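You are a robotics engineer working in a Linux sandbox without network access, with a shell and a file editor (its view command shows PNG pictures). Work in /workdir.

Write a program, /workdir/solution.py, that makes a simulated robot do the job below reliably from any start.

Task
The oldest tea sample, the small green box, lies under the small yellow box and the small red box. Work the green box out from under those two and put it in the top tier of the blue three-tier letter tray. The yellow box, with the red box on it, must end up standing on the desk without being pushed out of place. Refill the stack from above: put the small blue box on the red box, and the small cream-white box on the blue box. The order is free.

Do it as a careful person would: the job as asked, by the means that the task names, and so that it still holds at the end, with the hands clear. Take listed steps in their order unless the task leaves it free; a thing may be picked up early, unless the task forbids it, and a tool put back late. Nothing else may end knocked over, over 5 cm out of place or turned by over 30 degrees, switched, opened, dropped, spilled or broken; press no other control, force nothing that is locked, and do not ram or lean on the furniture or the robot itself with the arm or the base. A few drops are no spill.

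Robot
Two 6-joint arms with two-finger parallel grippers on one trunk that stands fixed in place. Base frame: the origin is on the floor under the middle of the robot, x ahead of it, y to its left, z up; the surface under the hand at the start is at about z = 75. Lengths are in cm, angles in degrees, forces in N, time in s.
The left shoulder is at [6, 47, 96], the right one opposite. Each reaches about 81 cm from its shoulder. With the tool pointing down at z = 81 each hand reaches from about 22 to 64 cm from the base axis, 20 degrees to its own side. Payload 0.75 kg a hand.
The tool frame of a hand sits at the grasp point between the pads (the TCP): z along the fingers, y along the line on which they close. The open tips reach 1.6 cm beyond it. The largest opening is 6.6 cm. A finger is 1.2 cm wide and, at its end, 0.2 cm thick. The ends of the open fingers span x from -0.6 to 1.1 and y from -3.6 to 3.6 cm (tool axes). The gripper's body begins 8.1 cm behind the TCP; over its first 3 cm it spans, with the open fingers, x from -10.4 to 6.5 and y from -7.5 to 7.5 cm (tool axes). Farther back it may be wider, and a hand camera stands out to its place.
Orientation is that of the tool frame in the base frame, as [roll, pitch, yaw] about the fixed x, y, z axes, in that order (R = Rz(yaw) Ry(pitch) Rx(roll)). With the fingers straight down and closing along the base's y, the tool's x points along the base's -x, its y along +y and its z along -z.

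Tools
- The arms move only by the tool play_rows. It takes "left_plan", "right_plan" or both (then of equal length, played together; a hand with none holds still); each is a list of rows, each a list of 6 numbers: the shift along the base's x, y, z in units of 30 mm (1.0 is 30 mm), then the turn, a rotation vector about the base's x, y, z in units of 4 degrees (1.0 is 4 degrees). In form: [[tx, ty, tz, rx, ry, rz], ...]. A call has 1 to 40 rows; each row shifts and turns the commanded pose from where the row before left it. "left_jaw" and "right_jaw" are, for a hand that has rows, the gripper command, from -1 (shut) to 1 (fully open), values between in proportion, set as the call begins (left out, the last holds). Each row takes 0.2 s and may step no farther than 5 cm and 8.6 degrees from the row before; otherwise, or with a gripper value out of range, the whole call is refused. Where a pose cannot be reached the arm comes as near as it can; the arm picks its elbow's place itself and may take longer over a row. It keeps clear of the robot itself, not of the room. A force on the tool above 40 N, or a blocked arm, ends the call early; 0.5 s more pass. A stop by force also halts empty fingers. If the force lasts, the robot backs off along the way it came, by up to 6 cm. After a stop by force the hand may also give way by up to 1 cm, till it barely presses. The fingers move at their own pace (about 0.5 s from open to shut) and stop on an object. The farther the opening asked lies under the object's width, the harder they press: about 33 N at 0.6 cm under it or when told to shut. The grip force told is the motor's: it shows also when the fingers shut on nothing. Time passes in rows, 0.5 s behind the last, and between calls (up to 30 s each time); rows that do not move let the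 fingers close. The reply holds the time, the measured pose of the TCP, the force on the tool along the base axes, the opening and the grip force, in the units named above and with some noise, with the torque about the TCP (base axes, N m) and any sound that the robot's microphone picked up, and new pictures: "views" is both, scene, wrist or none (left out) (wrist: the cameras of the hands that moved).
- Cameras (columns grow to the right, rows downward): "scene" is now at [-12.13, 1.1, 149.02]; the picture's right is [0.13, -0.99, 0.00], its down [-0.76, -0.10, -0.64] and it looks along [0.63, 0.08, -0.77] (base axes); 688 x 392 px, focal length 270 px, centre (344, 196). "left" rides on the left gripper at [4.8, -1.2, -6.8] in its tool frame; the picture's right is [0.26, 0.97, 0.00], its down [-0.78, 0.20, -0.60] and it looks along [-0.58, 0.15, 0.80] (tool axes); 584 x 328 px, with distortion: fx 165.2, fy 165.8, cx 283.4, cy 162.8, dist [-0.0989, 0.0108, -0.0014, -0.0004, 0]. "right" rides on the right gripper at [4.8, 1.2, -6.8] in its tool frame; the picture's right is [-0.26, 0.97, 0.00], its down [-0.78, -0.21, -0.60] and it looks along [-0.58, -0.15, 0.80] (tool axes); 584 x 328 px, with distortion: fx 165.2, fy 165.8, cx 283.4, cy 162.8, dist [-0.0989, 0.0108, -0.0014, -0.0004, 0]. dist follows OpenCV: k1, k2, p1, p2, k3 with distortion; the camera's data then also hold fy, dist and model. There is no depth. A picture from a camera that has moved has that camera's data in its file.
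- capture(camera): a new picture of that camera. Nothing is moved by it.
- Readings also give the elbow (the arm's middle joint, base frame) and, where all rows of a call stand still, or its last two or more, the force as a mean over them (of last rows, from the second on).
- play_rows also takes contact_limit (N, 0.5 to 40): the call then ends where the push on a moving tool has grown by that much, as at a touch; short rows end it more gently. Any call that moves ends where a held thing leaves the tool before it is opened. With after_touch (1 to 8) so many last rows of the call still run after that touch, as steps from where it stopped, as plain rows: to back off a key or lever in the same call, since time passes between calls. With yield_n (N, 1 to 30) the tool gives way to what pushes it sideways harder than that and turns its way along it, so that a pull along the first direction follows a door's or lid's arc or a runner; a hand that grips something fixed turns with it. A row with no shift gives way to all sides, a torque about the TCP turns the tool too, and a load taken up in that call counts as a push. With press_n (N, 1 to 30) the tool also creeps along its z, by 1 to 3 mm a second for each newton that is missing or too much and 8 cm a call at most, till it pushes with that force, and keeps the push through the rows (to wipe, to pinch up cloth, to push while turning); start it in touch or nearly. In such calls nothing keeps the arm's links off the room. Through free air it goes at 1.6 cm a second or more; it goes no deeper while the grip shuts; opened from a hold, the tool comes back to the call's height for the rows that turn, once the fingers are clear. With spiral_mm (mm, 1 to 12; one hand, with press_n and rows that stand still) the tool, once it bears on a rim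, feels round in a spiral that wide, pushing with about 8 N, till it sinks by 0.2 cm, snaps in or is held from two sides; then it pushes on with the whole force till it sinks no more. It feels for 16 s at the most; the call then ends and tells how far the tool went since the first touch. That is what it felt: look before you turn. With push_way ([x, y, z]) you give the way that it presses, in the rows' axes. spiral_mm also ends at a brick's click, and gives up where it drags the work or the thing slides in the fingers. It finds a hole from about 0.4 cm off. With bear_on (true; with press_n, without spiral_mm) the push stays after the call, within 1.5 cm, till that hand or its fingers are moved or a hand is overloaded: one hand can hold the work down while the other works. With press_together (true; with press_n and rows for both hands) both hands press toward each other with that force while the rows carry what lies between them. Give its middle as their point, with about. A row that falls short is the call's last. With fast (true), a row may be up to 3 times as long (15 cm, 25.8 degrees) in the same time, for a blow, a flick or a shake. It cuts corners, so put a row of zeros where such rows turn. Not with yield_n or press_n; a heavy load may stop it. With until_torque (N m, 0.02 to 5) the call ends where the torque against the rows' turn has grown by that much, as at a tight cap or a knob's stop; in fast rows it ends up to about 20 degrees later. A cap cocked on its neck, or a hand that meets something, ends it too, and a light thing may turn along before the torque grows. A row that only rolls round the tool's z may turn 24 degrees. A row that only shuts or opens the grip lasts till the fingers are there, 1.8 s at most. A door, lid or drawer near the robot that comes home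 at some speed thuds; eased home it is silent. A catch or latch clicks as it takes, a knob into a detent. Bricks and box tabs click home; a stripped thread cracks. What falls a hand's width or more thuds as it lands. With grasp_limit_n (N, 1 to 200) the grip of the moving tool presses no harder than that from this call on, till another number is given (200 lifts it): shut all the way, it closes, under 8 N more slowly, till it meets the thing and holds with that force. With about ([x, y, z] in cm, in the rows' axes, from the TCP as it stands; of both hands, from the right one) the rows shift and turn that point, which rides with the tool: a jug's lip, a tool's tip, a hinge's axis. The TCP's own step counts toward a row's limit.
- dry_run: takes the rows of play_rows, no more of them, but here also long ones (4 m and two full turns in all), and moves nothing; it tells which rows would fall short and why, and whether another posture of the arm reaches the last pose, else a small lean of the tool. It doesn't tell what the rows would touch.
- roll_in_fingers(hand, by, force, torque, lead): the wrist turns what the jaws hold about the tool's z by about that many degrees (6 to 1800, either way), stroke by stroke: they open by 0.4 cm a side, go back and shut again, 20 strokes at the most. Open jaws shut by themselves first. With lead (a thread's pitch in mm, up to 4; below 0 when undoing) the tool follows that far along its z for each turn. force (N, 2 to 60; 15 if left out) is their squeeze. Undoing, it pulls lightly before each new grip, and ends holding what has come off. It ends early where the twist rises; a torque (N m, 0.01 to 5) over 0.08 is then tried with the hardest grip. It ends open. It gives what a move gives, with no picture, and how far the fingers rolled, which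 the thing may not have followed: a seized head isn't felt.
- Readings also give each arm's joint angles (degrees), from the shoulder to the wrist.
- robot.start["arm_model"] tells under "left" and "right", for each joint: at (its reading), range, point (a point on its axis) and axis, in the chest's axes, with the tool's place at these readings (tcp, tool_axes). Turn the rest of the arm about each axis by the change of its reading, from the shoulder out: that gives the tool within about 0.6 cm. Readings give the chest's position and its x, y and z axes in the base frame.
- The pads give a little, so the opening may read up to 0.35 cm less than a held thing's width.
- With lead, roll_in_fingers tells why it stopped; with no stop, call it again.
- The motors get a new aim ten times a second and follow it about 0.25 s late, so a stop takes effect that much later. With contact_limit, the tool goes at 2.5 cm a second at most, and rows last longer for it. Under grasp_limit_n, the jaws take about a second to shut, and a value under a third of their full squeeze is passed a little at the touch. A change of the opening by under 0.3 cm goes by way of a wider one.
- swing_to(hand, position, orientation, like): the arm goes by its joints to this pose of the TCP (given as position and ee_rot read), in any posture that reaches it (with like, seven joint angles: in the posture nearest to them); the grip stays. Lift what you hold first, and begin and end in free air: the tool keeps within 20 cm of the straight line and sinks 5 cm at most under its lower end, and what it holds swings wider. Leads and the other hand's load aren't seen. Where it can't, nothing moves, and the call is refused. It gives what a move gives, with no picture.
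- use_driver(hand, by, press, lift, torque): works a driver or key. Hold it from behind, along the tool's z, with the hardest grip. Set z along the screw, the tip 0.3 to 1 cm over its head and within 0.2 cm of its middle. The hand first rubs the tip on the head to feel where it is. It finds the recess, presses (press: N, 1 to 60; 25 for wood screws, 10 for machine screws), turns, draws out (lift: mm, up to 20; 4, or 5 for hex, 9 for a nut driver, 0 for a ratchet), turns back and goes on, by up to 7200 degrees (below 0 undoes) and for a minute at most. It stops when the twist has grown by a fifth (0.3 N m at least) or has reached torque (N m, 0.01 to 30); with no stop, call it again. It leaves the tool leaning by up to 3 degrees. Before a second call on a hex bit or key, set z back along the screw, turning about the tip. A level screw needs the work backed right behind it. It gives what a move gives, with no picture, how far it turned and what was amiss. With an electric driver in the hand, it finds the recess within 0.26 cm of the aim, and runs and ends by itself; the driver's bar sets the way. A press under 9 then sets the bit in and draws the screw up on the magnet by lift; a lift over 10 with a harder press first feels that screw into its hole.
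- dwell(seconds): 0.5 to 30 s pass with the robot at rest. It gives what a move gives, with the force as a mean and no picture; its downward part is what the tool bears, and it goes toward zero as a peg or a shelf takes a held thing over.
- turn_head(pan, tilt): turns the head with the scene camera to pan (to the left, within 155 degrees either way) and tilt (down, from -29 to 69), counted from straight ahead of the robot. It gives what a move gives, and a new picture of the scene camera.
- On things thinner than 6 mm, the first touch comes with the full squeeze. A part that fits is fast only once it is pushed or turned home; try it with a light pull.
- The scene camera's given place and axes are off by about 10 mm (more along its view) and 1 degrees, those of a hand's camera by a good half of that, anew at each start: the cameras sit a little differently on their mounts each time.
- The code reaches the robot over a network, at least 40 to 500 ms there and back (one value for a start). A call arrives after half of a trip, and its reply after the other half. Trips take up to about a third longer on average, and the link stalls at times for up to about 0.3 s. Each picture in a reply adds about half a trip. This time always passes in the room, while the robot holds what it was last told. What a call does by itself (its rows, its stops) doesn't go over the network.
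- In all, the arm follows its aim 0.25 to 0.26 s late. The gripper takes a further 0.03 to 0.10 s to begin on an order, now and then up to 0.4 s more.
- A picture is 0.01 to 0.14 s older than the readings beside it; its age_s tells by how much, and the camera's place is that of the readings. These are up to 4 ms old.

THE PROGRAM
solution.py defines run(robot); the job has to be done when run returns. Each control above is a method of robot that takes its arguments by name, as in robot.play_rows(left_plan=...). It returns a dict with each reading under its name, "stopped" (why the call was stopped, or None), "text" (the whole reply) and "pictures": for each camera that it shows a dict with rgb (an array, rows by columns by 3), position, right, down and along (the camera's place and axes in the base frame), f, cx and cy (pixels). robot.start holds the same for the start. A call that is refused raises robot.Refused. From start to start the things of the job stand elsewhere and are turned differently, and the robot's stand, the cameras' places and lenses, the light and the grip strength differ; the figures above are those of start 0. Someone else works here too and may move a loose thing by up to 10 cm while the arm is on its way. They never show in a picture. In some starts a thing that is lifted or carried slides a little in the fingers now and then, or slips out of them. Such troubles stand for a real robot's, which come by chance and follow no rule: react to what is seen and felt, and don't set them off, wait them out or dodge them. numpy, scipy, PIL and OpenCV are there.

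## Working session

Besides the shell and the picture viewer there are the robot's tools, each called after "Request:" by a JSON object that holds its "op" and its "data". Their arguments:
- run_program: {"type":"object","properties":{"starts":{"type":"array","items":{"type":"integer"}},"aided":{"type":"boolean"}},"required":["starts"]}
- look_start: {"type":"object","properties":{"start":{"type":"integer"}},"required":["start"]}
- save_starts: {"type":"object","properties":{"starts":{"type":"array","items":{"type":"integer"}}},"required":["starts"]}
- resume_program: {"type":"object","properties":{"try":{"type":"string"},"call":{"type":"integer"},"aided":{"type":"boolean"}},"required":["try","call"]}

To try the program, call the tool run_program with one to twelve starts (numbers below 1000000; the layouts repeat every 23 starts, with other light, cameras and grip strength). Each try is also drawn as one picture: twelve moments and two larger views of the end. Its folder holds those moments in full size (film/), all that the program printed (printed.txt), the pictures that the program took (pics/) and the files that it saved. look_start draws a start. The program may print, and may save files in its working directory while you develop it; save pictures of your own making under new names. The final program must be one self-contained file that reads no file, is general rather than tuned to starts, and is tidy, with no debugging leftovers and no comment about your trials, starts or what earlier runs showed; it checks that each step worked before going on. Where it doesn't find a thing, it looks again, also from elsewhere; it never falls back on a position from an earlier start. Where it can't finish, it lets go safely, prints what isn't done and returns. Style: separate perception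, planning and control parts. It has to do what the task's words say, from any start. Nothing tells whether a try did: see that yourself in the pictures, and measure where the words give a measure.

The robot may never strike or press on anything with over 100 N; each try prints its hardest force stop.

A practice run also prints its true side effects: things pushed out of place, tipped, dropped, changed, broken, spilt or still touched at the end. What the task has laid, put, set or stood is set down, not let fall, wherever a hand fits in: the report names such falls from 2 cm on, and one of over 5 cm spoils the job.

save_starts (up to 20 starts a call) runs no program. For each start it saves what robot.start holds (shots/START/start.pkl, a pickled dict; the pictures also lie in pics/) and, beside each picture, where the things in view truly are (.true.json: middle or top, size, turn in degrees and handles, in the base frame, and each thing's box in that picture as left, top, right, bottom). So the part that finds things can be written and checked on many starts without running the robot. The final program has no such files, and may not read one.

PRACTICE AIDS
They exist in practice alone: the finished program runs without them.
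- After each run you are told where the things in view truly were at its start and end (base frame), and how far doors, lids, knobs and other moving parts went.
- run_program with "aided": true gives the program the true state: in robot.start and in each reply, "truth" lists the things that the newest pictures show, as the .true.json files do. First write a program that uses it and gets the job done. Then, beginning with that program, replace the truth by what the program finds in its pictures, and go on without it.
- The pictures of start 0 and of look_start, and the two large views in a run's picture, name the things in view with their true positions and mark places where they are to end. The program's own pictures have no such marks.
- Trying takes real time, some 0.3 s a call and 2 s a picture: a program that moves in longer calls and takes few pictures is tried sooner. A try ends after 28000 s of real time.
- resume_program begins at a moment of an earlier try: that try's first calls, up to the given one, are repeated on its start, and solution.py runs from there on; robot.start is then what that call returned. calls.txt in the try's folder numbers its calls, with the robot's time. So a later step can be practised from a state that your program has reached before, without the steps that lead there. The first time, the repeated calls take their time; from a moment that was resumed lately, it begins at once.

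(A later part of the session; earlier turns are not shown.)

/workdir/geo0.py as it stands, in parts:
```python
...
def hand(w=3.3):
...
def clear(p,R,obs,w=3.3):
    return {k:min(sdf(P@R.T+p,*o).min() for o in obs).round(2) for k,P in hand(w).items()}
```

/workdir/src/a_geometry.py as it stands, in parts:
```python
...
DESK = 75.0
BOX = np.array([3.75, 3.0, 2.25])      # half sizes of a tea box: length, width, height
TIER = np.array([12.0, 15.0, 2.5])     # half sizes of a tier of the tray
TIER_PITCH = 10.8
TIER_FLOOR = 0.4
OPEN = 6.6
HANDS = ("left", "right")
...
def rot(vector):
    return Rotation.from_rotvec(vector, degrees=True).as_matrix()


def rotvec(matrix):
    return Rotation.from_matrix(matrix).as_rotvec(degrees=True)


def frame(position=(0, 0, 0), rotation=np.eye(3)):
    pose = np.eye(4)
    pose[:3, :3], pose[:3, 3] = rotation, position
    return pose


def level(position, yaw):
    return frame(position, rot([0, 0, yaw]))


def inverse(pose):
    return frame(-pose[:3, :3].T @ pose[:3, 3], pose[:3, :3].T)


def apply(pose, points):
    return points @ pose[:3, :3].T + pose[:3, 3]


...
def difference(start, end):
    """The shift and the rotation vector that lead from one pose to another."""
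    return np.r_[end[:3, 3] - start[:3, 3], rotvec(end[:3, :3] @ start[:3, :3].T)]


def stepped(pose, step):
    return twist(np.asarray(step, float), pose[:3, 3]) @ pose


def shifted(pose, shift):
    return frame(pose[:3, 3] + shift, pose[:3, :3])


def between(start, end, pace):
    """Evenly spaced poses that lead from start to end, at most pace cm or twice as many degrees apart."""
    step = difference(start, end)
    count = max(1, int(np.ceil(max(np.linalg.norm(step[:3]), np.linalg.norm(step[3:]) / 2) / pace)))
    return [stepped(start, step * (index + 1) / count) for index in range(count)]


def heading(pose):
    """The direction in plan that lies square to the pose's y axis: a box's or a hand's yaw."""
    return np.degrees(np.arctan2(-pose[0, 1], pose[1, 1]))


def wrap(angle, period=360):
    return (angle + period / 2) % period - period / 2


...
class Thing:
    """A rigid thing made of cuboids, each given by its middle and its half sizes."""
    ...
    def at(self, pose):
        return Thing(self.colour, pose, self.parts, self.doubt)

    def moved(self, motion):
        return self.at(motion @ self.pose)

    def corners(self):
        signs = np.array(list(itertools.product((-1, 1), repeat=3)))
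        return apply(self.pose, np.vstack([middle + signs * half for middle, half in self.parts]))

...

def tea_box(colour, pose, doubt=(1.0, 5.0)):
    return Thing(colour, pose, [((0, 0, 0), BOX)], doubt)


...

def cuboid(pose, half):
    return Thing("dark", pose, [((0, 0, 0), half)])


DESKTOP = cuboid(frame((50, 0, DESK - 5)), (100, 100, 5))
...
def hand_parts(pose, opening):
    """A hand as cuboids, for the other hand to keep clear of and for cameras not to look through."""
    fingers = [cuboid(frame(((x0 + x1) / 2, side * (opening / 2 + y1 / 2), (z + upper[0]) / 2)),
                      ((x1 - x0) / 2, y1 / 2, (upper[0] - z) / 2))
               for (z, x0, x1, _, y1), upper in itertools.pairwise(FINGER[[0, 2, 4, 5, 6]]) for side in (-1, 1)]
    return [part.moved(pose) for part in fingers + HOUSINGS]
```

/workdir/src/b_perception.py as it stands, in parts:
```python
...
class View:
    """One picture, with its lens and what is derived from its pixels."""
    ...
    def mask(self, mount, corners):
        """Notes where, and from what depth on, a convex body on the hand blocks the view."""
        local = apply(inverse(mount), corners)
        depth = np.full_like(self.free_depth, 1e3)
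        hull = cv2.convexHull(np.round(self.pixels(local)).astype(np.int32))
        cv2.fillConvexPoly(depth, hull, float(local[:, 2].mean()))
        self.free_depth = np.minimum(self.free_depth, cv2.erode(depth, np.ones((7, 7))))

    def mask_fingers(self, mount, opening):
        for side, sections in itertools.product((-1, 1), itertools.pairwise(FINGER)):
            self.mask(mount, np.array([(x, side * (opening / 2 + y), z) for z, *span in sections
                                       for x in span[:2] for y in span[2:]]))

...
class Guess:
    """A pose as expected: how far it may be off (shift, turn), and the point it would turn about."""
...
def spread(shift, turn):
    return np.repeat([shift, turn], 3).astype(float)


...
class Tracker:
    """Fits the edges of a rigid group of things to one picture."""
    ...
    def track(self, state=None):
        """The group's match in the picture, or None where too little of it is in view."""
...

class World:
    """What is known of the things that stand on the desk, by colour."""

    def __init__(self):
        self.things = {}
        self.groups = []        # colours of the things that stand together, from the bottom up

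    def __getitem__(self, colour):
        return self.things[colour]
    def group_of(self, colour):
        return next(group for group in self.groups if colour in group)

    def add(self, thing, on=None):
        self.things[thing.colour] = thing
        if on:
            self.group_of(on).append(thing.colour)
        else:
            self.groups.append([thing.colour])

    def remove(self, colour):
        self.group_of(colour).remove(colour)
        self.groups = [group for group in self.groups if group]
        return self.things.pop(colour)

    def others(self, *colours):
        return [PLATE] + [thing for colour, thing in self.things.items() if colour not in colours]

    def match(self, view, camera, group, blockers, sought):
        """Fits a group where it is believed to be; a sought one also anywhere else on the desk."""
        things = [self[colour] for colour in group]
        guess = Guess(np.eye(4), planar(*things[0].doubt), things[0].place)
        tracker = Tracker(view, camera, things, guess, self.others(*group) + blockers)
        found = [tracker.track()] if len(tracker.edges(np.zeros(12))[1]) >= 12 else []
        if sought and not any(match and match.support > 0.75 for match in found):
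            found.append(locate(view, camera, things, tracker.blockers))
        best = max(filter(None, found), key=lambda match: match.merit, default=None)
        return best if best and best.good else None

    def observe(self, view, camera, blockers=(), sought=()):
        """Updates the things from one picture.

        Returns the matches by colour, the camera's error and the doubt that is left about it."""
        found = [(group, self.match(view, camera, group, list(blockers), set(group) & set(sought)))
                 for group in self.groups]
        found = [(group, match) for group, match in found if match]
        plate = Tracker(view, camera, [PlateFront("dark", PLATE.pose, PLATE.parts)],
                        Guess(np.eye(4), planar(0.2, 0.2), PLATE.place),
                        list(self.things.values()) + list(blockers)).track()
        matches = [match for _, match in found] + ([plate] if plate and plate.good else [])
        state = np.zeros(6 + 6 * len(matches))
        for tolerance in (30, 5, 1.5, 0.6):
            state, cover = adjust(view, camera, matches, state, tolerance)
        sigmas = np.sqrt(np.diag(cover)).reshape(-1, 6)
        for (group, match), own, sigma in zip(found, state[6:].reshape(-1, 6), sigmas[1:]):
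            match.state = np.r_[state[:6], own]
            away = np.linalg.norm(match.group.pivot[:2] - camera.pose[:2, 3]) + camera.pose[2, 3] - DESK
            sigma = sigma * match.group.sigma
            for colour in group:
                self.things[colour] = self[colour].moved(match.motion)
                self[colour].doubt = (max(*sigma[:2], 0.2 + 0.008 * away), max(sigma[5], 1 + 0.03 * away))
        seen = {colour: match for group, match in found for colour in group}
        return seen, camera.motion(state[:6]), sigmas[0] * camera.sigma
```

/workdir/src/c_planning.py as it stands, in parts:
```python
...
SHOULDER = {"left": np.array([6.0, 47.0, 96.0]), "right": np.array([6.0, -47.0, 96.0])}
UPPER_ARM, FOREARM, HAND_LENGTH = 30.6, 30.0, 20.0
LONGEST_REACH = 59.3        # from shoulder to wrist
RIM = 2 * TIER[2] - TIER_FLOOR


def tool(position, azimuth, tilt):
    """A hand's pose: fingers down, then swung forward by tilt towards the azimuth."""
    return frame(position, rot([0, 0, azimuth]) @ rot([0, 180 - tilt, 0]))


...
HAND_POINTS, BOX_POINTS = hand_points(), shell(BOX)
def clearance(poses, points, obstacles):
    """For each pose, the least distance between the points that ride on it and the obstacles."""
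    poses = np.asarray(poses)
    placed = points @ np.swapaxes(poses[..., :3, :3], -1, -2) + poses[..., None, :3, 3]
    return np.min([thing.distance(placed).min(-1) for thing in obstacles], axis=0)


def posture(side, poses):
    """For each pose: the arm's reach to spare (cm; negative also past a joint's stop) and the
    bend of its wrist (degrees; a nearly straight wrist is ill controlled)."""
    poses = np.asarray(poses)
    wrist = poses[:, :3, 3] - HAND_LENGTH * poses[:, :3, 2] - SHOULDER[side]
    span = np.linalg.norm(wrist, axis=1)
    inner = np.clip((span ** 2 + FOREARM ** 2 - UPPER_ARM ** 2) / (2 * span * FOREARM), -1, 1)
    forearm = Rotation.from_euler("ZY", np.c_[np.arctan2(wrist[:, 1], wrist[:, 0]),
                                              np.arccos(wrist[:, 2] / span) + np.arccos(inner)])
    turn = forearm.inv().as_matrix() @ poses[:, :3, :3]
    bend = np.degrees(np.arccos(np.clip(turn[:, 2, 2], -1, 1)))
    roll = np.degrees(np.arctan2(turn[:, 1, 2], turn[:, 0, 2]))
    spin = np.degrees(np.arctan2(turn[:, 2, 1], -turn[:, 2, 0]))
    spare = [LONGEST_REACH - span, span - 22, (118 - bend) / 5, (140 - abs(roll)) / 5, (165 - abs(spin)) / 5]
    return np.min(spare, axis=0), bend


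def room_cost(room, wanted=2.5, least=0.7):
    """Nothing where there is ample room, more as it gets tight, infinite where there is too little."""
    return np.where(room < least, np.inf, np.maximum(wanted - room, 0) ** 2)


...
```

```bash
cd /workdir && python3 - <<'E'
p='src/a_geometry.py'; s=open(p).read()
s=s.replace('''TIER_FLOOR = 0.4
''','''TOP_FLOOR = 2 * TIER_PITCH + 0.4       # heights of the top tier's floor and rim over the desk
TOP_RIM = 2 * TIER_PITCH + 2 * TIER[2]
''')
s=s.replace("return Thing(self.colour, pose, self.parts, self.doubt)","return type(self)(self.colour, pose, self.parts, self.doubt)")
a=s.index('def tea_box'); b=s.index('def cuboid')
s=s[:a]+'''class Tray(Thing):
    """The letter tray: to a hand it is a block with a rim, to a camera three tiers."""

    def edges(self, eye):
        tiers = [((0, 0, TIER[2] + tier * TIER_PITCH), TIER) for tier in range(3)]
        return Thing(self.colour, self.pose, tiers).edges(eye)


def letter_tray(pose, doubt=(1.5, 3.0)):
    parts = [((0, 0, TOP_FLOOR / 2), (*TIER[:2], TOP_FLOOR / 2))]
    for axis, side in itertools.product((0, 1), (-1, 1)):
        middle, half = np.array([0, 0, TOP_RIM - TIER[2]]), TIER.copy()
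        middle[axis], half[axis] = side * (TIER[axis] - 0.2), 0.2
        parts.append((middle, half))
    return Tray("tray", pose, parts, doubt)


def tea_box(colour, pose, doubt=(1.0, 5.0)):
    return Thing(colour, pose, [((0, 0, 0), BOX)], doubt)


'''+s[b:]
open(p,'w').write(s)

p='src/b_perception.py'; s=open(p).read()
s=s.replace('''        self.groups = []        # colours of the things that stand together, from the bottom up
''','''        self.groups = []        # colours of the things that stand together, from the bottom up
        self.lost = set()       # colours of the things whose place isn't known
''')
s=s.replace("for colour, thing in self.things.items() if colour not in colours]","for colour, thing in self.things.items()\n                          if colour not in self.lost.union(colours)]")
s=s.replace('''        found = [tracker.track()] if len(tracker.edges(np.zeros(12))[1]) >= 12 else []
''','''        expected = group[0] not in self.lost and len(tracker.edges(np.zeros(12))[1]) >= 12
        found = [tracker.track()] if expected else []
''')
s=s.replace("list(self.things.values()) + list(blockers)).track()","self.others()[1:] + list(blockers)).track()")
s=s.replace('''            for colour in group:
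                self.things[colour] = self''','''            self.lost -= set(group)
            for colour in group:
                self.things[colour] = self''')
s=s.replace('''class World:''','''def refit_held(view, mount, box):
    """Fits a held box, given in the tool frame; returns it as it is seen, or None."""
    camera = Guess(mount, spread(0.03, 0.15), mount[:3, 3])
    slide = Guess(np.eye(4), np.array([0.5, 0.1, 0.5, 1.0, 5.0, 1.0]), np.array([0, 0, 0.5]))
    match = Tracker(view, camera, [box], slide).track()
    return box.moved(match.motion) if match and match.good else None


class World:''')
open(p,'w').write(s)

p='src/c_planning.py'; s=open(p).read()
s=s.replace("RIM = 2 * TIER[2] - TIER_FLOOR\n","TOO_DEAR = 9.0              # a plan that costs more is not carried out\n").replace("LONGEST_REACH = 59.3 ","LONGEST_REACH = 59.6 ")
a=s.index('def posture(side')
s=s[:a]+'''def room_cost(room, wanted=2.5, least=0.6):
    """Nothing where there is ample room, more as it gets tight, and steeply more below the least."""
    return np.maximum(wanted - room, 0) ** 2 + 40 * np.maximum(least - room, 0)


class Limb:
    """An arm as the planner knows it: its reach, and how its hand lies off its readings."""

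    def __init__(self, side):
        self.side = side
        self.error = np.zeros(6)    # a shift in the base frame, a turn in the tool frame

    def as_read(self, poses):
        """The readings at which the hand would truly have these poses."""
        poses = np.array(poses)
        poses[..., :3, 3] -= self.error[:3]
        poses[..., :3, :3] = poses[..., :3, :3] @ rot(-self.error[3:])
        return poses

    def posture(self, poses):
        """For each pose: the reach to spare (cm; negative also near a joint's stop) and the bend
        of the wrist (degrees; a nearly straight wrist is ill controlled)."""
        poses = self.as_read(poses)
        wrist = poses[:, :3, 3] - HAND_LENGTH * poses[:, :3, 2] - SHOULDER[self.side]
        span = np.linalg.norm(wrist, axis=1)
        inner = np.clip((span ** 2 + FOREARM ** 2 - UPPER_ARM ** 2) / (2 * span * FOREARM), -1, 1)
        forearm = Rotation.from_euler("ZY", np.c_[np.arctan2(wrist[:, 1], wrist[:, 0]),
                                                  np.arccos(wrist[:, 2] / span) + np.arccos(inner)])
        turn = forearm.inv().as_matrix() @ poses[:, :3, :3]
        bend = np.degrees(np.arccos(np.clip(turn[:, 2, 2], -1, 1)))
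        roll = np.degrees(np.arctan2(turn[:, 1, 2], turn[:, 0, 2]))
        spin = np.degrees(np.arctan2(turn[:, 2, 1], -turn[:, 2, 0]))
        joints = np.min([118 - bend, 130 - abs(roll), 165 - abs(spin)], axis=0) / 5
        return np.min([LONGEST_REACH - span, span - 22, joints], axis=0), bend

    def cost(self, poses):
        spare, bend = self.posture(poses)
        return 0.5 * room_cost(spare, 1.8, 0) + (np.maximum(30 - bend, 0) / 15) ** 2

    def sweep(self, start, end, pace):
        """Poses from start to end, turning the way round that keeps the wrist off its stop."""
        yaws = []
        for pose in (start, end):
            out = pose[:3, 3] - HAND_LENGTH * pose[:3, 2] - SHOULDER[self.side]
            azimuth = np.degrees(np.arctan2(out[1], out[0]))
            yaws.append(azimuth + wrap(heading(pose) - azimuth))
        turn = yaws[1] - yaws[0]
        step = difference(start, stepped(end, [0, 0, 0, 0, 0, -turn]))
        count = int(max(np.linalg.norm(step[:3]), (np.linalg.norm(step[3:]) + abs(turn)) / 2) / pace) + 1
        return [stepped(stepped(start, step * share), [0, 0, 0, 0, 0, turn * share])
                for share in np.arange(1, count + 1) / count]

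    def route(self, start, goal, points, obstacles, pace):
        """Poses from start to goal: up, across and down, no higher than clear passage needs."""
        best = np.inf, None
        for rises in sorted(itertools.product((0, 3, 6, 10, 15), repeat=2), key=sum):
            if best[0] < 0.03 * sum(rises):
                break
            first, last = (shifted(pose, (0, 0, rise)) for pose, rise in zip((start, goal), rises))
            across = self.sweep(first, last, pace)
            room = clearance([first] + across, points, obstacles).min()
            cost = room_cost(room, 3.5) + 4 * max(0, -self.posture(across)[0].min()) + 0.03 * sum(rises)
            if cost < best[0]:
                best = cost, between(start, first, pace) + across + between(last, goal, pace)
        return best[1]


@dataclass
class Goal:
    """Where a box may be set down: its poses in the frame of another thing, and their costs."""
    base: str
    poses: np.ndarray
    hovers: np.ndarray      # the box's pose just before each set-down
    costs: np.ndarray


def on_box(base):
    """On top of a box, in line with it as far as the arm allows."""
    turns = np.array([0, -8, 8, -16, 16, -24, 24])
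    poses = [level((0, 0, 2 * BOX[2]), flip + turn) for flip in (0, 180) for turn in turns]
    return Goal(base, np.array(poses), np.array([shifted(pose, (0, 0, 3.5)) for pose in poses]),
                np.tile(np.abs(turns) / 8, 2))


def in_tray():
    """On the floor of the top tier. Far out, the box may touch down with its far edge first."""
    options = []
    for yaw, pitch in itertools.product(range(0, 360, 10), (0, 4, 8, 12)):
        turn = rot([0, 0, yaw]) @ rot([0, pitch, 0])
        extent = np.abs(turn) @ BOX
        for place in itertools.product(np.arange(-7, 7.1), np.arange(-10, 10.1)):
            room = (TIER[:2] - 0.4 - extent[:2] - np.abs(place)).min()
            if room > 1.2:
                options.append((frame((*place, TOP_FLOOR + extent[2]), turn),
                                level((*place, TOP_RIM + BOX[2] + 2.0), yaw), room_cost(room) + (pitch / 10) ** 2))
    return Goal("tray", *map(np.array, zip(*options)))


def plan_set_down(limb, grip, goal, world, colour):
    """The cheapest of the goal's poses for a box with that pose in the hand: its cost and index."""
    hands, hovers = (world[goal.base].pose @ poses @ inverse(grip) for poses in (goal.poses, goal.hovers))
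    bounds = goal.costs + np.maximum(limb.cost(hands), limb.cost(hovers))
    obstacles = world.others(colour, None if goal.base == "tray" else goal.base)
    order = np.argsort(bounds)[:1200]
    best = np.inf, None
    for chunk in (order[first:first + 60] for first in range(0, len(order), 60)):
        if bounds[chunk[0]] > min(best[0] - 0.15, TOO_DEAR) and best[1] is not None:
            break
        costs = bounds[chunk] + room_cost(clearance(hands[chunk], HAND_POINTS, obstacles), wanted=2.2)
        if costs.min() < best[0]:
            best = costs.min(), chunk[costs.argmin()]
    return best


@dataclass
class Grasp:
    """A way to take a box by its long sides, from one end (flip 0) or from the other (180)."""
    flip: float
    tilt: float
    back: float     # of the TCP from the box's middle, towards the hand
    up: float
    lean: float     # of the way in

    def pose(self, box, distance=0.0):
        """The hand's pose that far out on its way in."""
        out = distance * rot([0, -self.lean, 0])[:, 2]
        return box.pose @ level((0, 0, 0), self.flip) @ tool(out + (-self.back, 0, self.up), 0, self.tilt)

    def grip(self):
        """The box's pose in the hand."""
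        return inverse(tool((-self.back, 0, self.up), 0, self.tilt))

    def entry(self, top=BOX[2]):
        """How far out the fingertips stand just clear of that height over the box's middle."""
        lowest = apply(inverse(self.grip()), HAND_POINTS)[:, 2].min()
        return (top + 0.8 - lowest) / np.cos(np.radians(self.lean))


def plan_grasp(limbs, world, colour, goal):
    """The cheapest way to take a box so that it can be set down at the goal: cost, limb, grasp."""
    box, obstacles = world[colour], world.others(colour)
    options = []
    for flip, tilt, back, up in itertools.product((0, 180), range(-20, 51, 10), (-1, 0.5, 1.5, 2.2), (0.7, 1.4)):
        grasp = Grasp(flip, tilt, back, up, tilt / 2)
        path = [grasp.pose(box, distance) for distance in (0, 3, 7)]
        own = (room_cost(clearance(path, HAND_POINTS, obstacles).min(), least=0.9) + ((tilt - 35) / 40) ** 2
               + 0.1 * (back - np.sin(np.radians(tilt))) ** 2 + 0.3 * (up - 0.7))
        options += [(own + limb.cost(path).max(), limb, grasp) for limb in limbs]
    best, set_downs = (TOO_DEAR, None, None), {}
    for cost, limb, grasp in sorted(options, key=lambda option: option[0]):
        if cost > best[0] - 0.1:
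            break
        key = limb.side, grasp.tilt, grasp.back, grasp.up
        if key not in set_downs:
            set_downs[key] = plan_set_down(limb, grasp.grip(), goal, world, colour)[0]
        if cost + set_downs[key] < best[0]:
            best = cost + set_downs[key], limb, grasp
    return best
'''
open(p,'w').write(s)
E
cat > src/d_control.py <<'E'


# ======================================================================================
# Control
# ======================================================================================

ROW = np.repeat([3.0, 4.0], 3)      # what 1.0 in a row stands for
STILL = [0.0] * 6


class Trouble(Exception):
    """A step did not work out."""


class Slipped(Trouble):
    """The held box is no longer in the hand."""


class Arm(Limb):
    """One arm. Its poses are true ones, as far as its camera has told them from its readings."""

    def __init__(self, robot, side):
        super().__init__(side)
        self.robot = robot
        self.note(robot.start)
        self.mount = inverse(self.read) @ View(robot.start["pictures"][side]).stated
        self.doubt = spread(0.7, 3.0)
        self.held = None        # the box in the fingers, in the tool frame

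    def note(self, reply):
        turn = Rotation.from_euler("xyz", reply[self.side + "_ee_rot"], degrees=True)
        self.read = frame(reply[self.side + "_position"], turn.as_matrix())
        self.opening = reply[self.side + "_width"]
        self.force = np.array(reply[self.side + "_wrist_force"])

    @property
    def pose(self):
        return frame(self.read[:3, 3] + self.error[:3], self.read[:3, :3] @ rot(self.error[3:]))

    @property
    def gripping(self):
        return 2 * BOX[1] - 0.6 < self.opening < 2 * BOX[1] + 0.25

    def parts(self):
        return hand_parts(self.pose, self.opening) + ([self.held.moved(self.pose)] if self.held else [])

    def points(self):
        return np.vstack([HAND_POINTS, apply(self.held.pose, BOX_POINTS)]) if self.held else HAND_POINTS

    def view(self):
        reply = self.robot.capture(camera=self.side)
        self.note(reply)
        return View(reply["pictures"][self.side])

    def camera(self):
        return Guess(self.pose @ self.mount, self.doubt, self.pose[:3, 3])

    def correct(self, motion, doubt):
        """Takes in what a picture has told of the hand's true pose."""
        pose = motion @ self.pose
        self.error = np.r_[pose[:3, 3] - self.read[:3, 3], rotvec(self.read[:3, :3].T @ pose[:3, :3])]
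        self.doubt = np.maximum(doubt, spread(0.1, 0.4))

    def play(self, poses, **options):
        """Moves through the poses, counting from where the hand is, so that its lag is made up for.

        Returns why it stopped early, or None."""
        path = [self.read] + list(self.as_read(poses))
        steps = np.array([difference(*pair) for pair in itertools.pairwise(path)])
        length, angle = (np.linalg.norm(part, axis=1).sum() for part in (steps[:, :3], steps[:, 3:]))
        self.doubt = np.minimum(self.doubt + spread(0.02, 0.07) * (length + angle / 2), spread(0.7, 3.0))
        rows = (steps / ROW).tolist() + [STILL]
        for first in range(0, len(rows), 40):
            reply = self.robot.play_rows(**{self.side + "_plan": rows[first:first + 40]}, **options)
            self.note(reply)
            if self.held and not self.gripping:
                raise Slipped(f"the {self.held.colour} box slipped out of the {self.side} hand")
            if reply["stopped"]:
                return reply["stopped"]
        return None

    def miss(self, target):
        """How far the hand is from the target: distance and angle."""
        step = difference(self.pose, target)
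        return np.linalg.norm(step[:3]), np.linalg.norm(step[3:])

    def move(self, target, pace=2.0, within=0.3, tries=4, **options):
        """Moves straight to the target and makes up what the soft joints leave short."""
        for _ in range(tries):
            stopped = self.play(between(self.pose, target, pace), **options)
            distance, angle = self.miss(target)
            if stopped or (distance < within and angle < 6 * within):
                return stopped
        return None

    def set_jaw(self, opening):
        reply = self.robot.play_rows(**{self.side + "_plan": [STILL] * 4,
                                        self.side + "_jaw": 2 * opening / OPEN - 1})
        self.note(reply)
E
cat > src/e_task.py <<'E'


# ======================================================================================
# The job
# ======================================================================================

PARKED = {"left": tool((32, 31, 107), 0, 0), "right": tool((30, -33, 107), 0, 0)}
LOOKOUTS = [("right", tool((34, -9, 101), 0, -5)), ("right", tool((36, -16, 99), 50, 15)),
            ("left", tool((34, 8, 103), -40, 15))]
HOLD = Grasp(0, -10, -1.8, 1.7, 0)      # of the yellow box, from above, astride the red one
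PULL = Grasp(0, 50, 2.6, 1.75, 8)       # of the green box, from the front
EASE = np.array([2.3, 0, 1.3])          # how far the upper boxes are eased off the green one


class Job:
    def __init__(self, robot):
        self.robot = robot
        self.arms = {side: Arm(robot, side) for side in HANDS}
        self.world = World()
        for tier, colour in enumerate(("green", "yellow", "red")):
            self.world.add(tea_box(colour, frame((0, 0, DESK + (2 * tier + 1) * BOX[2]))), "green" if tier else None)
        for colour in ("blue", "white"):
            self.world.add(tea_box(colour, frame((0, 0, DESK + BOX[2]))))
        self.world.add(letter_tray(frame((0, 0, DESK))))
        self.world.lost = set(self.world.things)

    # ---- looking

    def hands(self, but=None):
        return [part for arm in self.arms.values() if arm is not but for part in arm.parts()]

    def look(self, arm, *sought):
        """Updates the hand, its box and the world from the hand's camera; returns what was seen."""
        view = arm.view()
        view.mask_fingers(arm.mount, arm.opening)
        if arm.held:
            arm.held = refit_held(view, arm.mount, arm.held) or arm.held
            view.mask(arm.mount, arm.held.corners())
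        seen, motion, doubt = self.world.observe(view, arm.camera(), self.hands(but=arm), sought)
        arm.correct(motion, doubt)
        return seen

    def overlook(self, *sought):
        """Updates the world from the head's camera; returns what was seen."""
        view = View(self.robot.turn_head(pan=0, tilt=52)["pictures"]["scene"])
        camera = Guess(view.stated, spread(1.0, 1.0), view.stated[:3, 3])
        return self.world.observe(view, camera, self.hands(), sought)[0]

    def calibrate(self, arm):
        view = View(self.robot.start["pictures"][arm.side])
        for _ in range(3):
            mount = calibrate(view, arm.mount, arm.opening)
            if mount is not None:
                arm.mount = mount
                return
            self.travel(arm, stepped(arm.pose, [-2, 0, 0, 0, 0, 20]))
            view = arm.view()
        raise Trouble(f"the {arm.side} camera does not show its fingertips clearly")

    def survey(self, *colours):
        """Finds the things with the head's camera and confirms them with a hand's."""
        self.overlook(*colours)
        missing = set(colours)
        for side, lookout in LOOKOUTS:
            self.travel(self.arms[side], lookout)
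            missing -= set(self.look(self.arms[side], *missing))
            if not missing & (self.world.lost | {"blue", "white"}):
                return
            self.park(self.arms[side])
        if missing & self.world.lost:
            raise Trouble("not found: " + ", ".join(sorted(missing & self.world.lost)))

    # ---- moving

    def travel(self, arm, goal):
        obstacles = [DESKTOP] + self.world.others() + self.hands(but=arm)
        stopped = arm.play(arm.route(arm.pose, goal, arm.points(), obstacles, 3.0))
        if stopped or arm.miss(goal)[0] > 4:
            raise Trouble(f"the {arm.side} arm did not get through: {stopped}")

    def park(self, arm):
        if arm.miss(PARKED[arm.side])[0] > 3:
            self.travel(arm, PARKED[arm.side])

    def line_up(self, arm, colour, grasp, distances):
        """Comes in towards a grasp, looking at each distance, and ends in line with the box."""
        for distance in list(distances) + [distances[-1]] * 3:
            before = self.world[colour].pose
            arm.move(grasp.pose(self.world[colour], distance), within=0.12 if distance == distances[-1] else 0.6)
            if colour not in self.look(arm, colour):
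                raise Trouble(f"the {colour} box is not in view")
            change = difference(before, self.world[colour].pose)
            if np.linalg.norm(change[:3]) > 2 or abs(change[5]) > 12:
                raise Trouble(f"the {colour} box has moved")
            off = inverse(grasp.pose(self.world[colour], distance)) @ arm.pose
            if distance == distances[-1] and abs(off[1, 3]) < 0.12 and np.linalg.norm(rotvec(off[:3, :3])) < 2:
                return

    def close_in(self, arm, colour, grasp, start):
        """Slides the fingers down both sides of the box, and shuts them."""
        box = self.world[colour]
        for distance in np.linspace(start, 0, int(start / 2) + 2)[1:]:
            target = grasp.pose(box, distance)
            stopped = arm.move(target, pace=0.7, within=0.2, tries=1 if distance else 3, contact_limit=20)
            if stopped or arm.miss(target)[0] > 1.2:
                arm.move(grasp.pose(box, start + 2), tries=2)
                raise Trouble(f"a finger met the {colour} box: {stopped}")
        arm.set_jaw(0)
        if not arm.gripping:
            arm.set_jaw(OPEN)
            arm.move(grasp.pose(box, start + 2), tries=2)
            raise Trouble(f"the grip on the {colour} box failed")
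        grip = inverse(arm.pose) @ box.pose @ level((0, 0, 0), grasp.flip)
        pitch = rotvec(grip[:3, :3] @ grasp.grip()[:3, :3].T)[1]
        arm.held = self.world.remove(colour).at(frame(grip[:3, 3] * (1, 0, 1), rot([0, pitch, 0]) @ grasp.grip()[:3, :3]))

    def lower(self, arm, pose):
        """Lowers the held box till it stands at the pose, and lets go of it."""
        target = pose @ inverse(arm.held.pose)
        arm.move(shifted(target, (0, 0, 1.0)), pace=0.7, within=0.25, tries=3, contact_limit=20)
        arm.move(shifted(target, (0, 0, -0.25)), pace=0.4, within=0.2, tries=3, contact_limit=12)
        box, arm.held = arm.held, None
        arm.set_jaw(OPEN)
        return box

    # ---- the steps

    def extract(self):
        holder, puller = self.arms["left"], self.arms["right"]
        world = self.world
        for colour in world.group_of("green"):
            world.things[colour] = world[colour].at(level(world[colour].place, wrap(heading(world[colour].pose), 180)))
        self.travel(puller, PULL.pose(world["green"], 12) @ frame((0, 0, -6)))
        entry = HOLD.entry(3 * BOX[2])
        self.travel(holder, HOLD.pose(world["yellow"], entry + 6))
        self.line_up(holder, "yellow", HOLD, (entry + 6, entry + 2.5, entry))
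        self.close_in(holder, "yellow", HOLD, entry)
        red = world.remove("red").moved(inverse(holder.pose))
        home = holder.held.moved(holder.pose).pose
        eased = frame(EASE)
        holder.move(shifted(holder.pose, EASE * (0, 0, 1)), pace=0.5, within=0.2)
        holder.move(home @ eased @ inverse(holder.held.pose), pace=0.7, within=0.2)
        for box in (holder.held, red):
            world.add(box.moved(holder.pose), "yellow" if box is red else None)
        entry = PULL.entry()
        puller.move(PULL.pose(world["green"], 10))
        self.line_up(puller, "green", PULL, (entry + 5, entry + 2, entry))
        self.close_in(puller, "green", PULL, entry)
        start = puller.pose
        for across in (0.0, 2.5, 5.0, 7.8):
            puller.move(stepped(start, [0, across, 0.35, 0, 0, 1.8 * across * (across > 3)]), pace=0.7, within=0.25, tries=2)
        puller.move(stepped(puller.pose, [-1, 0, 4, 0, 0, 0]), tries=1)
        puller.move(stepped(puller.pose, [-5, 0, 6, 0, 0, 0]), tries=1)
        foot = level(home[:3, 3] * (1, 1, 0) + (0, 0, DESK + BOX[2]), heading(home))
        holder.move(shifted(foot, (0, 0, 4)) @ inverse(holder.held.pose), pace=0.7, tries=2)
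        self.lower(holder, foot)
        motion = foot @ inverse(world["yellow"].pose)
        for tier, colour in enumerate(("yellow", "red")):
            world.things[colour] = tea_box(colour, shifted(foot, (0, 0, 2 * BOX[2] * tier)), (0.5, 3))
        holder.move(shifted(holder.pose, (0, 0, 10)), pace=1.0, tries=1)
        self.look(holder, "yellow")
        self.park(holder)

    def pick(self, colour, goal):
        cost, arm, grasp = plan_grasp(self.arms.values(), self.world, colour, goal)
        if arm is None:
            raise Trouble(f"no way to take the {colour} box")
        for other in self.arms.values():
            if other is not arm:
                self.park(other)
        entry = grasp.entry()
        self.travel(arm, grasp.pose(self.world[colour], entry + 6))
        self.line_up(arm, colour, grasp, (entry + 6, entry + 2.5, entry))
        self.close_in(arm, colour, grasp, entry)
        arm.move(grasp.pose(arm.held.moved(arm.pose).moved(np.eye(4)), 0) if False else shifted(arm.pose, (0, 0, 4)), pace=1.0, tries=1)
        return arm

    def put(self, arm, goal):
        colour = arm.held.colour
        for back in (7.0, 0.0, 0.0):
            cost, index = plan_set_down(arm, arm.held.pose, goal, self.world, colour)
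            if cost > TOO_DEAR + 5:
                raise Trouble(f"no way to set the {colour} box down")
            hover = self.world[goal.base].pose @ goal.hovers[index] @ frame((-back, 0, 0)) @ inverse(arm.held.pose)
            if back:
                self.travel(arm, hover)
            else:
                arm.move(hover)
            self.look(arm, *([goal.base] if back else []))
        pose = self.world[goal.base].pose @ goal.poses[index]
        hover = self.world[goal.base].pose @ goal.hovers[index] @ inverse(arm.held.pose)
        self.lower(arm, pose)
        rest = self.world[goal.base].pose @ goal.poses[index]
        height = DESK + TOP_FLOOR + BOX[2] if goal.base == "tray" else rest[2, 3]
        self.world.add(tea_box(colour, level((*rest[:2, 3], height), heading(rest)), (0.5, 3)))
        arm.move(shifted(hover, (0, 0, 1)), pace=1.0, tries=1)
        arm.move(shifted(arm.pose, -5 * rest[:3, 0]), tries=1)
        seen = self.look(arm)
        self.world.add(self.world.remove(colour), goal.base)

    def work(self):
        for arm in self.arms.values():
            self.calibrate(arm)
            self.park(arm)
        self.survey(*self.world.things)
        self.extract()
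        self.put(self.arms["right"], in_tray())
        for colour, base in (("blue", "red"), ("white", "blue")):
            for attempt in range(3):
                try:
                    self.put(self.pick(colour, on_box(base)), on_box(base))
                    break
                except Trouble as trouble:
                    print(trouble)
        for arm in self.arms.values():
            self.park(arm)
        self.overlook()


def run(robot):
    Job(robot).work()
E
cat > dev_tail.py <<'E'


# ---- development logging
import pickle, time, traceback
np.set_printoptions(precision=2, suppress=True, linewidth=220)
LOG = []
def _desc(P):
    return '(%.2f %.2f %.2f az%.1f t%.1f)' % (*P[:3, 3], heading(P), np.degrees(np.arcsin(-P[2, 0])))
class _Robot:
    def __init__(s, robot):
        s.robot, s.start, s.Refused, s.n, s.last = robot, robot.start, robot.Refused, 0, robot.start
    def __getattr__(s, name):
        def call(**kw):
            s.n += 1; s.last = getattr(s.robot, name)(**kw)
            return s.last
        return call
_play = Arm.play
def _play2(self, poses, **o):
    try:
        return _play(self, poses, **o)
    finally:
        r = self.robot.last; d = difference(poses[-1], self.pose)
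        print('  #%d t%.0f %s n%d to %s miss %s %s F%s w%.2f %s %s' % (self.robot.n, r['time_s'], self.side[0], len(poses), _desc(poses[-1]), d[:3], d[3:].round(1), self.force.round(0), self.opening, o or '', r['stopped'] or ''))
Arm.play = _play2
_jaw = Arm.set_jaw
def _jaw2(self, opening):
    p = self.pose; _jaw(self, opening)
    print('  #%d jaw %s %.1f -> w%.2f moved %s F%s' % (self.robot.n, self.side[0], opening, self.opening, difference(p, self.pose), self.force.round(0)))
Arm.set_jaw = _jaw2
_init = View.__init__
def _init2(self, picture):
    _init(self, picture); self.picture = picture
View.__init__ = _init2
_observe = World.observe
def _observe2(self, view, camera, blockers=(), sought=()):
    import copy
    before = copy.deepcopy(self); t0 = time.process_time()
    out = _observe(self, view, camera, blockers, sought)
    LOG.append(dict(picture=view.picture, camera=camera, blockers=blockers, sought=sought, before=before, after=copy.deepcopy(self), motion=out[1], seen=list(out[0]), depth=view.free_depth.astype('f2'), n=_JOB[0].robot.n,
                    held=[a.held.moved(out[1] @ a.pose) for a in _JOB[0].arms.values() if a.held and np.allclose(a.pose[:3, 3], camera.pivot)]))
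    print('LOOK %d #%d' % (len(LOG) - 1, _JOB[0].robot.n), difference(frame(camera.pivot), out[1] @ frame(camera.pivot)), ' '.join('%s[s%.2f n%d %.1f %.1f %.0f]' % (g[0], out[0][g[0]].support, out[0][g[0]].seen, *self[g[0]].place[:2], heading(self[g[0]].pose)) for g in self.groups if g[0] in out[0]), 'cpu %.1f' % (time.process_time() - t0))
    return out
World.observe = _observe2
_refit = refit_held
def refit_held(view, mount, box):
    out = _refit(view, mount, box)
    print('   held', box.colour, None if out is None else difference(box.pose, out.pose))
    return out
def _trace(cls, name):
    f = getattr(cls, name)
    def g(self, *a, **k):
        print('>', name, *[x.side if isinstance(x, Arm) else x if isinstance(x, (str, Grasp)) else '' for x in a])
        try:
            return f(self, *a, **k)
        except Trouble as t:
            if not hasattr(t, 'told'): print('TROUBLE', name, t); t.told = 1
            raise
    setattr(cls, name, g)
for _n in [n for n, f in vars(Job).items() if callable(f) and n not in ('__init__', 'hands', 'look', 'overlook', 'travel', 'park') and not isinstance(f, staticmethod)]:
    _trace(Job, _n)
_JOB = []
_jinit = Job.__init__
def _jinit2(self, robot):
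    _JOB[:] = [self]; _jinit(self, robot)
Job.__init__ = _jinit2
_run = run
def _plain(x):
    if isinstance(x, World): return ('World', {k: _plain(v) for k, v in x.things.items()}, x.groups, x.lost)
    if isinstance(x, Thing): return ('Thing', type(x).__name__, x.colour, x.pose, x.parts, x.doubt)
    if isinstance(x, Guess): return ('Guess', x.pose, x.sigma, x.pivot)
    if isinstance(x, list): return [_plain(v) for v in x]
    return x
def run(robot):
    LOG.clear()
    try:
        _run(_Robot(robot))
    except Exception:
        print('CRASH', traceback.format_exc())
    finally:
        import gzip
        pickle.dump([{k: _plain(v) for k, v in e.items()} for e in LOG], gzip.open('looks.pkl.gz', 'wb', 1))
E
cat > build.sh <<'E'
#!/bin/bash
cd /workdir; cat src/[a-y]_*.py > solution.py
[ "$1" = final ] || cat dev_tail.py >> solution.py
python3 -c "import solution"
E
chmod +x build.sh; ./build.sh; python3 - <<'E'
import pickle
L=pickle.load(open('/workdir/runs/005_start4/log.pkl','rb'))
print(list(L[5][1].keys())); print(L[5][1]['text'][:900])
E
```

```text
['stopped', 'text', 'time_s', 'left_position', 'left_ee_rot', 'left_wrist_force', 'left_mean force', 'left_ft_torque', 'left_width', 'left_gripper_force', 'left_joint angles', 'left_elbow', 'right_position', 'right_ee_rot', 'right_wrist_force', 'right_mean force', 'right_ft_torque', 'right_width', 'right_gripper_force', 'right_joint angles', 'right_elbow', "left joints allow a turn about the tool's z of", 'chest position', 'chest axes', 'head pan, tilt', 'truth', 'pictures']
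time_s: 10.8
left_position: [33.41, 6.15, 94.64]
left_ee_rot: [178.7, -13.3, -179.1]
left_wrist_force: [16.9, -21.3, 3.0]
left_mean force: [17.46, -21.38, 2.36]
left_ft_torque: [0.27, 0.38, -0.05]
left_width: 6.59
left_gripper_force: 0.0
left_joint angles: [52.2, 35.6, 0.0, 59.9, 9.9, 93.6, 52.7]
left_elbow: [19.69, 29.4, 116.9]
right_position: [26.25, -31.92, 110.15]
right_ee_rot: [179.4, -0.4, -160.2]
right_wrist_force: [5.5, 5.8, 0.3]
right_mean force: [5.64, 5.08, 1.02]
right_ft_torque: [0.07, -0.3, -0.03]
right_width: 6.59
right_gripper_force: 0.1
right_joint angles: [36.1, -19.5, 0.0, 102.1, 0.7, 97.7, 16.3]
right_elbow: [2.42, -49.58, 126.31]
left joints allow a turn about the tool's z of: [220.0, -120.0]
chest position: [0.01, -0.01, 96.0]
chest axes: [[1.0, 0.0, 0.0], [0.0, 1.0, 0.0], [0.0, 0.0, 1.0]]
head pan, tilt: [0.0, 52.0]
```

Request:
{"op": "run_program", "data": {"starts": [4]}}

```text
start 4: the program ran to its end; ended at 15 s after 5 calls; force stops 0; side effects: none; picture: runs/007_start4/film.png
truly, at the start (base frame, cm): tea sample box middle [32.0, 5.8, 77.2], turned -90.0 degrees; out-tray stack upper tier top [65.0, 2.5, 97.0], turned -90.0 degrees; tea sample box middle [46.4, -11.2, 77.2], turned 45.0 degrees; tea sample box middle [32.0, 5.8, 86.2], turned -90.0 degrees; tea sample box middle [31.6, -10.1, 77.2], turned -176.0 degrees; tea sample box middle [32.0, 5.8, 81.7], turned -90.0 degrees; tied bundle of flat boxes middle [42.5, 36.0, 82.5], turned -86.0 degrees; red ledger middle [65.0, 3.0, 87.4], turned -90.0 degrees; out-tray stack middle [65.0, 2.5, 88.3], turned -90.0 degrees; flat gift box middle [43.4, 34.6, 77.8], turned -94.0 degrees
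truly, at the end (base frame, cm): tea sample box middle [32.0, 5.8, 77.2], turned -90.0 degrees; out-tray stack upper tier top [65.0, 2.5, 97.0], turned -90.0 degrees; tea sample box middle [46.4, -11.2, 77.2], turned 45.0 degrees; tea sample box middle [32.0, 5.8, 86.2], turned -90.0 degrees; tea sample box middle [31.6, -10.1, 77.2], turned -176.0 degrees; tea sample box middle [32.0, 5.8, 81.7], turned -90.0 degrees; tied bundle of flat boxes middle [42.5, 36.0, 82.5], turned -86.0 degrees; flat gift box middle [43.4, 34.6, 77.8], turned -94.0 degrees; flat gift box middle [43.4, 36.1, 77.0], turned -87.0 degrees; flat gift box middle [42.4, 35.3, 76.2], turned -90.0 degrees; flat gift box middle [42.5, 35.6, 75.4], turned -90.0 degrees; out-tray stack middle [65.0, 2.5, 88.3], turned -90.0 degrees; red ledger middle [65.0, 3.0, 87.4], turned -90.0 degrees
> work
> calibrate left
  #1 t4 l n11 to (32.00 31.00 107.00 az-0.0 t0.0) miss [-0.02  0.03 -0.06] [ 0.2  1.2 -0. ] F[11. -8.  6.] w6.59  
> calibrate right
  #2 t6 r n8 to (30.00 -33.00 107.00 az-0.0 t0.0) miss [ 0.17  0.15 -0.1 ] [-0.3  0.7 -0.2] F[11.  8.  7.] w6.59  
> survey green yellow red blue white tray
LOOK 0 #3 [ 0.75  0.03  1.02  0.23 -0.1  -0.23] green[s0.71 n73 31.7 6.1 0] blue[s0.98 n43 46.2 -10.9 135] white[s0.91 n40 31.3 -9.9 94] tray[s0.93 n164 65.0 2.9 -180] cpu 4.1
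  #4 t15 r n11 to (34.00 -9.00 101.00 az-0.0 t-5.0) miss [-0.18 -0.4   0.16] [ 0.5 -1.1 -0. ] F[-11. -15.  -6.] w6.59  
CRASH Traceback (most recent call last):
  File "solution.py", line 1221, in run
    _run(_Robot(robot))
    ~~~~^^^^^^^^^^^^^^^
  File "solution.py", line 1145, in run
    Job(robot).work()
    ~~~~~~~~~~~~~~~^^
  File "solution.py", line 1199, in g
    return f(self, *a, **k)
  File "solution.py", line 1129, in work
    self.survey(*self.world.things)
    ~~~~~~~~~~~^^^^^^^^^^^^^^^^^^^^
  File "solution.py", line 1199, in g
    return f(self, *a, **k)
  File "solution.py", line 990, in survey
    missing -= set(self.look(self.arms[side], *missing))
                   ~~~~~~~~~^^^^^^^^^^^^^^^^^^^^^^^^^^^
  File "solution.py", line 958, in look
    view = arm.view()
  File "solution.py", line 877, in view
    self.note(reply)
    ~~~~~~~~~^^^^^^^
  File "solution.py", line 856, in note
    turn = Rotation.from_euler("xyz", reply[self.side + "_ee_rot"], degrees=True)
                                      ~~~~~^^^^^^^^^^^^^^^^^^^^^^^
KeyError: 'right_ee_rot'
```

```bash
cd /workdir && python3 - <<'E'
p='src/d_control.py'; s=open(p).read()
s=s.replace('''reply = self.robot.capture(camera=self.side)''','''reply = self.robot.play_rows(**{self.side + "_plan": [STILL]}, views="wrist")''')
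open(p,'w').write(s)
E
./build.sh
```

```text
(no output)
```

Request:
{"op": "run_program", "data": {"starts": [4]}}

```text
start 4: the program ran to its end; ended at 128 s after 72 calls; force stops 0; side effects: sample f1 tipped; picture: runs/008_start4/film.png
truly, at the start (base frame, cm): tea sample box middle [32.0, 5.8, 77.2], turned -90.0 degrees; out-tray stack upper tier top [65.0, 2.5, 97.0], turned -90.0 degrees; tea sample box middle [46.4, -11.2, 77.2], turned 45.0 degrees; tea sample box middle [32.0, 5.8, 86.2], turned -90.0 degrees; tea sample box middle [31.6, -10.1, 77.2], turned -176.0 degrees; tea sample box middle [32.0, 5.8, 81.7], turned -90.0 degrees; tied bundle of flat boxes middle [42.5, 36.0, 82.5], turned -86.0 degrees; red ledger middle [65.0, 3.0, 87.4], turned -90.0 degrees; out-tray stack middle [65.0, 2.5, 88.3], turned -90.0 degrees; flat gift box middle [43.4, 34.6, 77.8], turned -94.0 degrees
truly, at the end (base frame, cm): tea sample box middle [42.9, 15.1, 78.7], turned 42.0 degrees; out-tray stack upper tier top [65.0, 2.5, 97.0], turned -90.0 degrees; tea sample box middle [46.4, -11.2, 77.2], turned 45.0 degrees; tea sample box middle [31.8, 6.0, 81.7], turned -89.0 degrees; tea sample box middle [31.6, -10.1, 77.2], turned -176.0 degrees; tied bundle of flat boxes middle [42.5, 36.0, 82.5], turned -86.0 degrees; flat gift box middle [43.4, 34.6, 77.8], turned -94.0 degrees; flat gift box middle [43.4, 36.1, 77.0], turned -87.0 degrees; flat gift box middle [42.4, 35.3, 76.2], turned -90.0 degrees; flat gift box middle [42.5, 35.6, 75.4], turned -90.0 degrees; tea sample box middle [31.8, 6.0, 77.2], turned -89.0 degrees
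0.49  3.39 -0.35]
LOOK 9 #59 [ 0.08 -0.07  1.56  5.53 -0.87 -0.02] tray[s0.73 n22 51.3 -2.3 88] cpu 0.6
  #60 t106 r n6 to (52.46 -4.81 107.70 az7.9 t53.5) miss [-0.34 -0.54  2.06] [ 0.1 -1.9  0.4] F[-12. -18.  -6.] w5.76  
  #61 t108 r n2 to (52.46 -4.81 107.70 az7.9 t53.5) miss [-0.1   0.1   0.08] [ 0.1 -0.3  0.2] F[-13. -19.  -7.] w5.76  
   held green [-0.01 -0.    0.02 -0.36  0.02 -0.08]
LOOK 10 #62 [ 0.   -0.11 -0.22 -1.48  2.15  0.23] tray[s0.74 n25 51.3 -1.8 88] cpu 0.1
  #63 t110 r n3 to (49.68 0.37 107.71 az17.4 t53.5) miss [ 0.2  -0.2  -0.09] [ 0.   0.1 -0.4] F[2. 1. 3.] w5.76  
   held green [-0.    0.01  0.    0.01  0.05  0.03]
LOOK 11 #64 [-0.2  -0.2  -0.21  1.23  0.05 -1.09] tray[s0.64 n21 51.6 -1.4 89] cpu 0.1
> lower right 
  #65 t114 r n8 to (50.00 0.67 102.10 az17.9 t53.6) miss [-0.09  0.01  4.19] [ 1.9 -1.8 -0.1] F[-4. -7. -4.] w5.76 {'contact_limit': 20} stopped in row 7 (right hand): the force on the tool changed by as much as was asked; the commanded pose now lies on the row's line, as far along as the tool got
  #66 t116 r n14 to (50.00 0.67 100.85 az17.9 t53.6) miss [-0.23 -0.01  5.58] [ 1.9 -1.6 -0.1] F[ -9. -15.  -7.] w5.76 {'contact_limit': 12} stopped in row 4 (right hand): the force on the tool changed by as much as was asked; the commanded pose now lies on the row's line, as far along as the tool got
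  #67 jaw r 6.6 -> w6.59 moved [ 0.01  0.    0.01 -0.1  -0.05 -0.07] F[-3. -4. -1.]
  #68 t119 r n3 to (50.00 0.67 108.70 az17.9 t53.6) miss [-0.27 -0.08  0.59] [ 0.4 -0.1  0. ] F[-14. -22.  -7.] w6.59  
  #69 t120 r n3 to (45.00 -1.03 109.29 az18.0 t53.8) miss [ 0.58  0.29 -2.04] [-1.9  1.1 -0.4] F[12. 21.  4.] w6.59  
LOOK 12 #70 [-2.47  0.26 -0.47 -2.81  1.7  -1.64] tray[s0.68 n37 54.6 -1.8 90] cpu 0.2
> pick blue 
TROUBLE pick no way to take the blue box
no way to take the blue box
> pick blue 
TROUBLE pick no way to take the blue box
no way to take the blue box
> pick blue 
TROUBLE pick no way to take the blue box
no way to take the blue box
> pick white 
TROUBLE pick no way to take the white box
no way to take the white box
> pick white 
TROUBLE pick no way to take the white box
no way to take the white box
> pick white 
TROUBLE pick no way to take the white box
no way to take the white box
  #71 t126 r n14 to (30.00 -33.00 107.00 az-0.0 t0.0) miss [ 0.14 -0.07  2.28] [ 0.6 -1.3 -1.9] F[11.  7.  4.] w6.59  
LOOK 13 #72 [ 0.27  0.05  0.75 -0.01 -0.61 -0.31] white[s0.98 n43 31.6 -10.2 94] yellow[s0.81 n59 31.8 6.1 1] cpu 0.5
```

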